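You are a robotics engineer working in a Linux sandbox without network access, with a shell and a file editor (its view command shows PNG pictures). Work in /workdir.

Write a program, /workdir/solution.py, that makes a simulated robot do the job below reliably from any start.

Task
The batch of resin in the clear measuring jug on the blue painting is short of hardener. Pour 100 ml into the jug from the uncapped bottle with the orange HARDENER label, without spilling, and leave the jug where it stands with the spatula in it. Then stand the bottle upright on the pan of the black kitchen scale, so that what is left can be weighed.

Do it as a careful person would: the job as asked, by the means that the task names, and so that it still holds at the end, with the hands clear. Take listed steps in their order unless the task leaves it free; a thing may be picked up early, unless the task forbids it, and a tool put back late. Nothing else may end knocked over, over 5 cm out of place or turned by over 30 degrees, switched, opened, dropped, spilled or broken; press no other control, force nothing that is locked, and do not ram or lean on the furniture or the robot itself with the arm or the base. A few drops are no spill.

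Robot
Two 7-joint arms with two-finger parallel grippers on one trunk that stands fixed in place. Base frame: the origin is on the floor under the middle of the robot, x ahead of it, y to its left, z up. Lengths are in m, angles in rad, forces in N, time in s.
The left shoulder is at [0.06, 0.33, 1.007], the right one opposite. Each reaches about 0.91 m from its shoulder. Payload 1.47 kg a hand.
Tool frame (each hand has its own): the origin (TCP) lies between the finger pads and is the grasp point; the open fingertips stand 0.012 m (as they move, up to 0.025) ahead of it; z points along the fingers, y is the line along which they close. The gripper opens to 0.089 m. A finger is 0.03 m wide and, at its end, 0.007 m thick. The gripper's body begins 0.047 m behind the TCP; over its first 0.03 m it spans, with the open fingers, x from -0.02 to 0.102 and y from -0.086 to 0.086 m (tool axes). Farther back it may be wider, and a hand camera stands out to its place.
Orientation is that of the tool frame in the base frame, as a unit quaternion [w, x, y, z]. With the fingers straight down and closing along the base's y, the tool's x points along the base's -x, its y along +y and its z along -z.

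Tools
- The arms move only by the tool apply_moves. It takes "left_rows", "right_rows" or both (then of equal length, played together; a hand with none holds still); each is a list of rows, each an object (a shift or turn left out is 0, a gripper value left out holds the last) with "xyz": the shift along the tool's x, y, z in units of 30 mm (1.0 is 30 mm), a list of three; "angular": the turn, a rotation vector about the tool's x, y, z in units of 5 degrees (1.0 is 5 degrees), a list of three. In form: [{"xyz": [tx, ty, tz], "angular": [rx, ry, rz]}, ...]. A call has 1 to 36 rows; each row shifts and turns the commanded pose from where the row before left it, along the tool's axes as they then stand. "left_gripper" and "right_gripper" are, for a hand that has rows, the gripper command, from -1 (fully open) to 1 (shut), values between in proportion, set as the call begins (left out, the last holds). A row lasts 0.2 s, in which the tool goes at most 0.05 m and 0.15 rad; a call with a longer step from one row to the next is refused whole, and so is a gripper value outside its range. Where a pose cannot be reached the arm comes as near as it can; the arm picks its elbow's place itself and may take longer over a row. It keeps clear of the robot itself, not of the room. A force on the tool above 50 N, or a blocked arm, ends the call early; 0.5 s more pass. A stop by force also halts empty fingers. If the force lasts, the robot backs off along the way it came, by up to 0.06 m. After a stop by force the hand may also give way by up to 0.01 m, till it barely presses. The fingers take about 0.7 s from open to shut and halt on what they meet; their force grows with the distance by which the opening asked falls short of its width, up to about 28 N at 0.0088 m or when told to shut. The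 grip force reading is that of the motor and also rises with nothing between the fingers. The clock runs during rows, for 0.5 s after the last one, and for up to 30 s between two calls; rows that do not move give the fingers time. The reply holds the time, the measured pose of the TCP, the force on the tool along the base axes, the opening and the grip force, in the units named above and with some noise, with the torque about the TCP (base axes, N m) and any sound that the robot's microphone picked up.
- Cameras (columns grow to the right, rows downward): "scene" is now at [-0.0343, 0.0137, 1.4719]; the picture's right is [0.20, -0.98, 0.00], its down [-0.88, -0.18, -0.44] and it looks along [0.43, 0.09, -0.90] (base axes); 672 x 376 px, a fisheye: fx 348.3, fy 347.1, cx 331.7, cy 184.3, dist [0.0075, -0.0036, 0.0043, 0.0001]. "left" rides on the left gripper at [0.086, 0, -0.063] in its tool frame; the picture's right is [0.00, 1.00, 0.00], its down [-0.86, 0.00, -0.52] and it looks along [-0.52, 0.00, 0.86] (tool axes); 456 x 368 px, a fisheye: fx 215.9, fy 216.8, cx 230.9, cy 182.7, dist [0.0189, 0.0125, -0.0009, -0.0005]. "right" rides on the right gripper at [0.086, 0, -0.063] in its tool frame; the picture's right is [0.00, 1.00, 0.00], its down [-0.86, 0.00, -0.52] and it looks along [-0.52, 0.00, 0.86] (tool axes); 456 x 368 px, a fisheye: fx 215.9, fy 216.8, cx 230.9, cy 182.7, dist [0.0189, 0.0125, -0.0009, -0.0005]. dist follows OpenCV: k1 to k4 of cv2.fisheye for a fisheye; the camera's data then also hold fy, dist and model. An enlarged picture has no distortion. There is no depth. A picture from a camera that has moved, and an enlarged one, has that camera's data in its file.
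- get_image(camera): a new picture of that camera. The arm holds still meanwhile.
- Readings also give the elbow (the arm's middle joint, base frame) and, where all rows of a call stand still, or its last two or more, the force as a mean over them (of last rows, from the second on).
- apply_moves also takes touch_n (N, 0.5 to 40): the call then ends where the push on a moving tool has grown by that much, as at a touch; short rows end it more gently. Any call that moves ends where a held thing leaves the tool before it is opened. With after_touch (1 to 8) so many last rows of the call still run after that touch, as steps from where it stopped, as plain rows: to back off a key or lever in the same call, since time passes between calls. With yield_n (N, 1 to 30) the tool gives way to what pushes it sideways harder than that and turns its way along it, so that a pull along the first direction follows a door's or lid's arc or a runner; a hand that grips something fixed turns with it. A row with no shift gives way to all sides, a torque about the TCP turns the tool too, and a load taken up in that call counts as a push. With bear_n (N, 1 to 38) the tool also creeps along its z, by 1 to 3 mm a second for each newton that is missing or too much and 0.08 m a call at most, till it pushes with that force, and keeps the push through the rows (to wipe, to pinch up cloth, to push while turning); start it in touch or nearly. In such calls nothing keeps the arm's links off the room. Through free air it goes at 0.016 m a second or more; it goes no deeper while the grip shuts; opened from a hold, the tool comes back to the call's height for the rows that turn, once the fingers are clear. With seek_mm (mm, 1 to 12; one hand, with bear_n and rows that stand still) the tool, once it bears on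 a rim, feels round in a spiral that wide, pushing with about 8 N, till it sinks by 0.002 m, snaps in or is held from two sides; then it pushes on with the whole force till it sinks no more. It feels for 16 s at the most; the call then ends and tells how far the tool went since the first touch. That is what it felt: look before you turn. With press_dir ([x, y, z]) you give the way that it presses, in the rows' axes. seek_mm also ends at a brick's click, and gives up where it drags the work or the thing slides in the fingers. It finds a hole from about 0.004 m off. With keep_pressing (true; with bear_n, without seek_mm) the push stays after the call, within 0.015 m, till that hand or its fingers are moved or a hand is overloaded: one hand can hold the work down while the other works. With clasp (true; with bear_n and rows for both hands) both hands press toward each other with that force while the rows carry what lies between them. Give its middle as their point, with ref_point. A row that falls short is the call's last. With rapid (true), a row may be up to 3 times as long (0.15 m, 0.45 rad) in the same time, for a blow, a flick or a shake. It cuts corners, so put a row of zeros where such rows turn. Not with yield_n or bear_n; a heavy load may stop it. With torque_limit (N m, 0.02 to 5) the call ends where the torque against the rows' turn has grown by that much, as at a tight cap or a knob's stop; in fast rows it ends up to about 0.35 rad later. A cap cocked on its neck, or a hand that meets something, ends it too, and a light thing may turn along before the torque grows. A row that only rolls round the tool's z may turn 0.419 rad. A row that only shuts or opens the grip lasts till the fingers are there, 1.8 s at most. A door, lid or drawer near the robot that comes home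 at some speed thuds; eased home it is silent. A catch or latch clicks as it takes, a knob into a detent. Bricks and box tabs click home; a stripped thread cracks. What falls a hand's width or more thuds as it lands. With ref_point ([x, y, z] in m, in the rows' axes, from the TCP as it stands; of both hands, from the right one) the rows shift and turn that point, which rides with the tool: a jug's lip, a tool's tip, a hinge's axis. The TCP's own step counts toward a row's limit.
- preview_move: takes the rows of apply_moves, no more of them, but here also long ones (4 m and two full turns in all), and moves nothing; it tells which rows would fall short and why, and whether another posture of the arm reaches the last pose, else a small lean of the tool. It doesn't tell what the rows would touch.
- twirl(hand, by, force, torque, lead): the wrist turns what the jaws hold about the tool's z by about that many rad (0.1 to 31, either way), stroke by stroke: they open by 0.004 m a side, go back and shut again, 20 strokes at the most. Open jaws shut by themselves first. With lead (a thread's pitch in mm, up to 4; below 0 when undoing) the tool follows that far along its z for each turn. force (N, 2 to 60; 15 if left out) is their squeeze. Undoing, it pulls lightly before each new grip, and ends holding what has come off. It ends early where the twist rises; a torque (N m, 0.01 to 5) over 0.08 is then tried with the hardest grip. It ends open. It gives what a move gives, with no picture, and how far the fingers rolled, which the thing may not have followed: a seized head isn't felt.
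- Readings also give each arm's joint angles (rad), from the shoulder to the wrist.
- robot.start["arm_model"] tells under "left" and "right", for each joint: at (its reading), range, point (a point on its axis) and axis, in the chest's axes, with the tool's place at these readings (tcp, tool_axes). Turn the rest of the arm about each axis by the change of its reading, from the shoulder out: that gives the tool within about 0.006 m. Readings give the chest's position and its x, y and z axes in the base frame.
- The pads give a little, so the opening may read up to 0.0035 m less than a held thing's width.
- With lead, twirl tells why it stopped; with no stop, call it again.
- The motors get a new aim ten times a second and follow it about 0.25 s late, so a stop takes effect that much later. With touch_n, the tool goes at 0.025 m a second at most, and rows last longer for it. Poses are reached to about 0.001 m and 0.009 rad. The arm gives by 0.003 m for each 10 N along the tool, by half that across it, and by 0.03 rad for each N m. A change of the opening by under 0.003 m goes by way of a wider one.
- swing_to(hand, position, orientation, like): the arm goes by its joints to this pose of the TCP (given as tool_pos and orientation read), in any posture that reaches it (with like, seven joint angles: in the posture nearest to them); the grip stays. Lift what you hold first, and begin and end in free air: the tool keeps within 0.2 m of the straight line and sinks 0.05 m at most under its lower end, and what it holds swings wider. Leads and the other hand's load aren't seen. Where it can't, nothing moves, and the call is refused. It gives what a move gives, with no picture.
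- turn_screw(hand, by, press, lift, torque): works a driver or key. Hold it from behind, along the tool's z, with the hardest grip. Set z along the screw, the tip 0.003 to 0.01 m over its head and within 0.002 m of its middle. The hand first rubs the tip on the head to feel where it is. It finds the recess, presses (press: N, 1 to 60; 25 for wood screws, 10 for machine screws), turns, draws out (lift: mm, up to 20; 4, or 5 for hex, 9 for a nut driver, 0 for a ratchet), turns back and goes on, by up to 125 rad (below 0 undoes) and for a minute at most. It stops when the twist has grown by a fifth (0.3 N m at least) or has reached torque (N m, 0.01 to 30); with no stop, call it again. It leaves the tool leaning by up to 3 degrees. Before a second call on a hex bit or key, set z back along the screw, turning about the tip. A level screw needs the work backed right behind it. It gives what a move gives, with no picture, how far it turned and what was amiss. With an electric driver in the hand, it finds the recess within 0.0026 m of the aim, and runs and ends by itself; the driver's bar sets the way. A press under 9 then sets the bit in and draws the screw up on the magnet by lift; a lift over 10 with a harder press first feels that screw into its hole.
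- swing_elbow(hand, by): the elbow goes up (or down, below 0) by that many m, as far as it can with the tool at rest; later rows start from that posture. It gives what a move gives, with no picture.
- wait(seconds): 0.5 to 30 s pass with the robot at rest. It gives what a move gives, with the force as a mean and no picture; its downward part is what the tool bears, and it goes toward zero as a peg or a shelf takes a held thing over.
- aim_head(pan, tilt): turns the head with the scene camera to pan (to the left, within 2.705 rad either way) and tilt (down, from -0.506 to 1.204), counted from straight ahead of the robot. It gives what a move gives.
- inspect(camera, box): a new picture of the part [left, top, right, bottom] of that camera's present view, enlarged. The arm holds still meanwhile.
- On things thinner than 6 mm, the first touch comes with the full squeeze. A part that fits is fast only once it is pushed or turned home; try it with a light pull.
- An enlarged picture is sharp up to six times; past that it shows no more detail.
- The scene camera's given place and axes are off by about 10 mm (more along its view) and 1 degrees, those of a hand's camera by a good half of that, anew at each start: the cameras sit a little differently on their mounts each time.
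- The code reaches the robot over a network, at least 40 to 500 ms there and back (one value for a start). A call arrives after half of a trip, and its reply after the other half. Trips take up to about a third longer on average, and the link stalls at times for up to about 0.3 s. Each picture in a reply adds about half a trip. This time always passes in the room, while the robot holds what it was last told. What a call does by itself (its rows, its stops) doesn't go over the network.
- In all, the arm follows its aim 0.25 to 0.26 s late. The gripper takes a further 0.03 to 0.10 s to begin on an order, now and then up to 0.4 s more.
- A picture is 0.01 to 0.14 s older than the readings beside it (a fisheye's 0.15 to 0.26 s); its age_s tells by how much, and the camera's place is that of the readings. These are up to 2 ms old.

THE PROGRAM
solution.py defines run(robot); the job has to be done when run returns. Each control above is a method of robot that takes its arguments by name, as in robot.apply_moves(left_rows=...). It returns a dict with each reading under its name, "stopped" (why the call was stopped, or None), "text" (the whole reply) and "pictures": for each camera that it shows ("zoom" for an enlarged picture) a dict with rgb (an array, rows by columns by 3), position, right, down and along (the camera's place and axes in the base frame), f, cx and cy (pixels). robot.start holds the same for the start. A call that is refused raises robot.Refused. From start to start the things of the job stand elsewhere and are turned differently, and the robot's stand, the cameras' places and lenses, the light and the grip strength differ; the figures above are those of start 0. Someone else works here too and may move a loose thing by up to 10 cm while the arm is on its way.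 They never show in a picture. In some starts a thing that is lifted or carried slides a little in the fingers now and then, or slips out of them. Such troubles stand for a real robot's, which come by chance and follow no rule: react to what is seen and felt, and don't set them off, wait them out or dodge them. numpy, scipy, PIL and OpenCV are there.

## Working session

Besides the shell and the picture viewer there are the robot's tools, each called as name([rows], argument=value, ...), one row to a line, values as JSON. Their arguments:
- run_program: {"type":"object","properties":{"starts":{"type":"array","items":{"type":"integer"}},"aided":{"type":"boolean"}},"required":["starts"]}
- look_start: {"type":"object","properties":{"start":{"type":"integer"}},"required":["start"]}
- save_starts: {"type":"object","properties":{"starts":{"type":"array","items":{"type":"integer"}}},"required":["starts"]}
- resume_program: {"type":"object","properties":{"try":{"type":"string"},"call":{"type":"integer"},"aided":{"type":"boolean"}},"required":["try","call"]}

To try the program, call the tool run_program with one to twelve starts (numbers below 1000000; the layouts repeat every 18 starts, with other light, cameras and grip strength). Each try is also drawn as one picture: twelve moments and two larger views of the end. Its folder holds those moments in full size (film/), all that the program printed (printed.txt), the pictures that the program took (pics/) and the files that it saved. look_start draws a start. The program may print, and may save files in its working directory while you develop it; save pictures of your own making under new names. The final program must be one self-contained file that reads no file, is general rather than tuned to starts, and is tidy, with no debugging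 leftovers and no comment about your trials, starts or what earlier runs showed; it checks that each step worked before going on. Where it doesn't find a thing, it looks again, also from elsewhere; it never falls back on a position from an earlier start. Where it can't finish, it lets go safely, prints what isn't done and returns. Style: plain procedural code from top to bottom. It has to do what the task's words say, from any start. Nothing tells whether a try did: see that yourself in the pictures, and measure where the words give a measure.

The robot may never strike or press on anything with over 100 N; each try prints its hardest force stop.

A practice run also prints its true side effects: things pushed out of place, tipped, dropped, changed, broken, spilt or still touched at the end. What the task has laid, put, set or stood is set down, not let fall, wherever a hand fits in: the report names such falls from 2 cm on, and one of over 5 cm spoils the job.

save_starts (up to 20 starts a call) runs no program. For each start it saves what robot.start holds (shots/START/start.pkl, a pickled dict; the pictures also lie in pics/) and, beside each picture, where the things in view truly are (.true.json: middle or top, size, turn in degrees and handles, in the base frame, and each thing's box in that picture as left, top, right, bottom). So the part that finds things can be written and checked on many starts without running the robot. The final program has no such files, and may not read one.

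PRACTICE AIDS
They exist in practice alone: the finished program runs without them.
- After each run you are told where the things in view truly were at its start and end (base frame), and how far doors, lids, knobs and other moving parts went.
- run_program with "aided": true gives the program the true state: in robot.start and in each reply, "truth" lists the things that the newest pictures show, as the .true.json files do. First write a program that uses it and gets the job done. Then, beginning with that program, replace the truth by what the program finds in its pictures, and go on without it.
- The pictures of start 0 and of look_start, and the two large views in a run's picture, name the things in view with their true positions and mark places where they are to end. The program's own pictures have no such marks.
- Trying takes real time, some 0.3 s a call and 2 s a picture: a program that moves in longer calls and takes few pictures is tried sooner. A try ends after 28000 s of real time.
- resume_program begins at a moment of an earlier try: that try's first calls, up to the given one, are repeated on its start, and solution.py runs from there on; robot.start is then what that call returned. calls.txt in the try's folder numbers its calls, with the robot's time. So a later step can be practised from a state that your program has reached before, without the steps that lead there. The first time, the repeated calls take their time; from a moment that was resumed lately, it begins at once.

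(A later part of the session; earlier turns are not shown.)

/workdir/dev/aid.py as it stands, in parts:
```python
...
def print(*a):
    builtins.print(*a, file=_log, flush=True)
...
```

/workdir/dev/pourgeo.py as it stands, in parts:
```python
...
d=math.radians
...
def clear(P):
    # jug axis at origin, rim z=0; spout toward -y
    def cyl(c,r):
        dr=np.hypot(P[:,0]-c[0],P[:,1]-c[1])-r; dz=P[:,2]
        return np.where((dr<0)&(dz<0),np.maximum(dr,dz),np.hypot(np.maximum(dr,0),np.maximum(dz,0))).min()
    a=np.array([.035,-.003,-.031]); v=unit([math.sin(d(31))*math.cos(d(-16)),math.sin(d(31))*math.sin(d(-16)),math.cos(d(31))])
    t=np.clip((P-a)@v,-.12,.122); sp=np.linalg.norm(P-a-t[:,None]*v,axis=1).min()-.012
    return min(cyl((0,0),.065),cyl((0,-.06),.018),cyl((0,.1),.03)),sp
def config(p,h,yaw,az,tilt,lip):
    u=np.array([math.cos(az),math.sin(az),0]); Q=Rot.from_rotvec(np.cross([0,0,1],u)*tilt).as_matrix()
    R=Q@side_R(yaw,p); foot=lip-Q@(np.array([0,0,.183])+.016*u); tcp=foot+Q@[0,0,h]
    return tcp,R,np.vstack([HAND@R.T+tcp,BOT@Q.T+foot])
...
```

View /workdir/view/a.png

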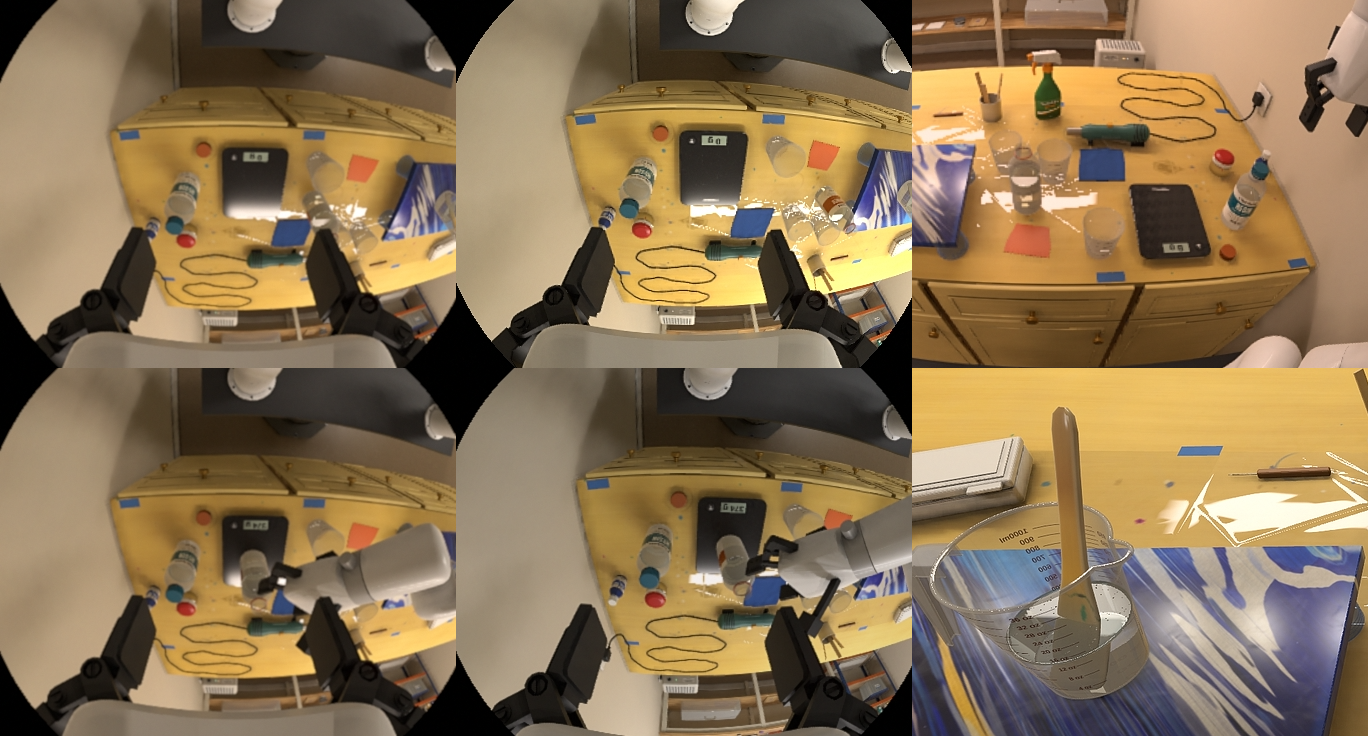

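```bash
cd /workdir/dev && cat pourgeo.py | head -60; cat k3.py | head -50
```

```text
from lib import *
d=math.radians
S_=np.array([0.001,0.004,0.133,0.161,0.183]); R_=np.array([0.031,0.0343,0.0343,0.0153,0.0153])
def kept(tilt):
    s=np.linspace(0.001,0.183,1000); r=np.interp(s,S_,R_)
    # liquid where u > c (u toward the pour side)
    c=np.clip((R_[-1]-(0.183-s)/math.tan(tilt))/r,-1,1)
    return np.trapezoid(r*r*(np.arccos(c)-c*np.sqrt(1-c*c)),s)*1e6
def box(x,y,z,n=5):
    return np.array(np.meshgrid(np.linspace(*x,n),np.linspace(*y,n),np.linspace(*z,n))).reshape(3,-1).T
def hand():
    P=[]
    for sg in (1,-1):
        for z,y in zip(np.linspace(.018,-.09,23),np.interp(np.linspace(.018,-.09,23),[-.09,-.055,-.025,-.015,.018],[.05,.077,.062,.05,.042])):
            P+= [[x,sg*yy,z] for x in (-.016,0,.016) for yy in (y,y-.008)]
    for z in np.linspace(-.047,-.147,11):
        w=np.interp(z,[-.147,-.047],[.038,.02]); P+=[[x,y,z] for x in np.linspace(-w,w,5) for y in np.linspace(-.052,.052,7)]
    for z in np.linspace(-.147,-.29,10):
        P+=[[.045*math.cos(a),.045*math.sin(a),z] for a in np.linspace(0,6.28,16)]
    return np.vstack([P,box((.07,.102),(-.015,.015),(-.085,-.05)),box((-.06,-.03),(-.02,.02),(-.115,-.08))])
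def bottle():
    s=np.linspace(0,.183,30); a=np.linspace(0,6.28,24)
    r=np.interp(s,S_,R_+.001)
    return np.array([[ri*math.cos(b),ri*math.sin(b),si] for si,ri in zip(s,r) for b in a])
HAND=hand(); BOT=bottle()
def clear(P):
    # jug axis at origin, rim z=0; spout toward -y
    def cyl(c,r):
        dr=np.hypot(P[:,0]-c[0],P[:,1]-c[1])-r; dz=P[:,2]
        return np.where((dr<0)&(dz<0),np.maximum(dr,dz),np.hypot(np.maximum(dr,0),np.maximum(dz,0))).min()
    a=np.array([.035,-.003,-.031]); v=unit([math.sin(d(31))*math.cos(d(-16)),math.sin(d(31))*math.sin(d(-16)),math.cos(d(31))])
    t=np.clip((P-a)@v,-.12,.122); sp=np.linalg.norm(P-a-t[:,None]*v,axis=1).min()-.012
    return min(cyl((0,0),.065),cyl((0,-.06),.018),cyl((0,.1),.03)),sp
def config(p,h,yaw,az,tilt,lip):
    u=np.array([math.cos(az),math.sin(az),0]); Q=Rot.from_rotvec(np.cross([0,0,1],u)*tilt).as_matrix()
    R=Q@side_R(yaw,p); foot=lip-Q@(np.array([0,0,.183])+.016*u); tcp=foot+Q@[0,0,h]
    return tcp,R,np.vstack([HAND@R.T+tcp,BOT@Q.T+foot])
if __name__=='__main__':
    print([(t,round(kept(d(t)))) for t in (1,40,50,55,60,65,70,72,74,76,78,80,82,84,86,88)])
    for p,h in ((18,.10),(30,.107)):
      for rel in (90,75,60,45):
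        for lipxy in ((-.01,-.02),(-.02,-.025)):
          az=75; out=[]
          for tilt in (60,70,80):
            for z in np.arange(0.01,.2,.002):
                c=clear(config(d(p),h,d(az-rel),d(az),d(tilt),np.r_[lipxy,z])[2])
                if c[0]>.015: break
            out.append((round(z*1000),round(c[1]*1000)))
          print(p,h,'rel',rel,lipxy,out)
from kin import *
from pourgeo import config
import json
np.set_printoptions(precision=2, suppress=True, linewidth=200)
d=math.radians
s = pickle.load(open('/workdir/shots/0/start.pkl', 'rb')); A = arm_of(s, 'left')
def lay(k):
    T={}
    for c in ['scene','left','right']:
        for t in json.load(open(f'/workdir/shots/{k}/pics/000_{c}.true.json'))['things']: T[t['name']]=t
    return np.array(T['hardener bottle']['centre']), np.array(T['measuring jug']['centre'])+[0,-.026,0], np.array(T['kitchen scale pan']['top'])
def follow(q,path):
    Q=[]; bad=0
    for (p0,R0),(p1,R1) in zip(path,path[1:]):
        rv=Rot.from_matrix(R0.T@R1).as_rotvec(); n=int(max(np.linalg.norm(p1-p0)/.02,np.linalg.norm(rv)/.06))+1
        for i in range(1,n+1):
            q,ok=ik(A,p0+(p1-p0)*i/n,R0@Rot.from_rotvec(rv*i/n).as_matrix(),q,30); bad+=not ok; Q.append(q)
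    return np.array(Q),bad
if __name__=='__main__':
  for like in ([0.8,-0.2,0,2.2,-1.8,0.6,2.1],[0.9,0.2,0,2.3,0.8,-0.8,-0.3]):
   for pyaw,az in ((10,80),(20,90)):
    print(like,pyaw,az)
    for k in (17,4,14,12,8,7):
        b,j,sc=lay(k); p=d(30); h=.107
        gy=math.atan2(b[1]-.1,b[0]); R=side_R(gy,p); g=np.r_[b[:2],.86+h]; f=np.array([math.cos(gy),math.sin(gy),0])
        pre=g-.06*f+[0,0,.09]
        q,ok=ik(A,pre+[0,0,.1],R,like)
        lip=np.r_[j[:2],1.079]+[-.02,-.025,.05]; u=np.array([math.cos(d(az)),math.sin(d(az)),0])
        t80=config(p,h,d(pyaw),d(az),d(84),lip)[:2]; t60=config(p,h,d(pyaw),d(az),d(60),lip-.04*u+[0,0,.03])[:2]
        st=(np.r_[j[:2],1.12]-.17*u,side_R(d(pyaw),p))
        sy=math.atan2(sc[1]-.1,sc[0]); Rs=side_R(sy,p)
        path=[(pre+[0,0,.1],R),(pre,R),(g,R),(g+[0,0,.13],R),st,t60,t80,t60,st,(sc+[0,0,h+.11],Rs),(sc+[0,0,h],Rs)]
        Q,bad=follow(q,path)
        print(k,ok,bad,'min',Q.min(0),'max',Q.max(0),'step',round(np.abs(np.diff(Q,axis=0)).max(),2))
```

```bash
cd /workdir/dev && sed -i 's/a=np.array(\[.035,-.003,-.031\])/a=np.array([.033,-.0115,-.031])/' pourgeo.py && python3 - <<'E'
from pourgeo import *
u=np.array([math.cos(d(85)),math.sin(d(85)),0])
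for L in ([-.022,-.0335,.055],[-.018,-.024,.055],[-.02,-.026,.05],[-.02,-.026,.055],[-.015,-.02,.055]):
  for h in (.107,.122):
    out=[]
    for t in (0,15,30,40,50,55,60,65,70,80,90,94):
        back=np.interp(t,[0,55,70],[.18,.04,0]); up=np.interp(t,[0,55,70],[.14,.03,0])
        c=clear(config(d(30),h,d(15),d(85),d(t),np.array(L)-back*u+[0,0,up])[2])
        out.append('%d:%d/%d'%(t,c[0]*1000,c[1]*1000))
    print(L,h,*out)
E
```

```text
[-0.022, -0.0335, 0.055] 0.107 0:121/184 15:121/166 30:91/144 40:71/131 50:52/112 55:44/101 60:34/91 65:26/81 70:17/72 80:27/71 90:38/71 94:42/71
[-0.022, -0.0335, 0.055] 0.122 0:121/184 15:121/166 30:95/141 40:71/125 50:49/110 55:39/101 60:28/91 65:18/81 70:8/72 80:18/71 90:28/71 94:31/71
[-0.018, -0.024, 0.055] 0.107 0:111/173 15:111/156 30:83/135 40:63/121 50:44/103 55:34/94 60:25/84 65:16/74 70:7/64 80:19/67 90:30/67 94:34/67
[-0.018, -0.024, 0.055] 0.122 0:111/173 15:111/156 30:87/132 40:65/116 50:42/100 55:32/92 60:22/84 65:13/74 70:6/64 80:14/67 90:21/67 94:24/67
[-0.02, -0.026, 0.05] 0.107 0:112/176 15:112/158 30:82/136 40:62/123 50:43/105 55:35/95 60:26/84 65:17/75 70:10/65 80:18/66 90:30/66 94:34/66
[-0.02, -0.026, 0.05] 0.122 0:112/176 15:112/158 30:86/133 40:62/117 50:40/102 55:30/94 60:19/84 65:9/75 70:1/65 80:10/66 90:20/66 94:23/66
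[-0.02, -0.026, 0.055] 0.107 0:113/176 15:113/159 30:85/137 40:65/124 50:46/106 55:37/96 60:27/86 65:18/77 70:10/67 80:21/69 90:32/69 94:36/68
[-0.02, -0.026, 0.055] 0.122 0:113/176 15:113/159 30:89/134 40:66/118 50:44/103 55:34/95 60:23/86 65:14/77 70:6/67 80:15/69 90:23/69 94:26/68
[-0.015, -0.02, 0.055] 0.107 0:106/168 15:106/151 30:80/130 40:59/116 50:40/98 55:31/89 60:21/80 65:11/70 70:2/60 80:15/64 90:26/64 94:30/64
[-0.015, -0.02, 0.055] 0.122 0:106/168 15:106/151 30:84/127 40:62/111 50:40/95 55:30/87 60:20/79 65:12/70 70:6/60 80:12/64 90:19/64 94:22/64
```

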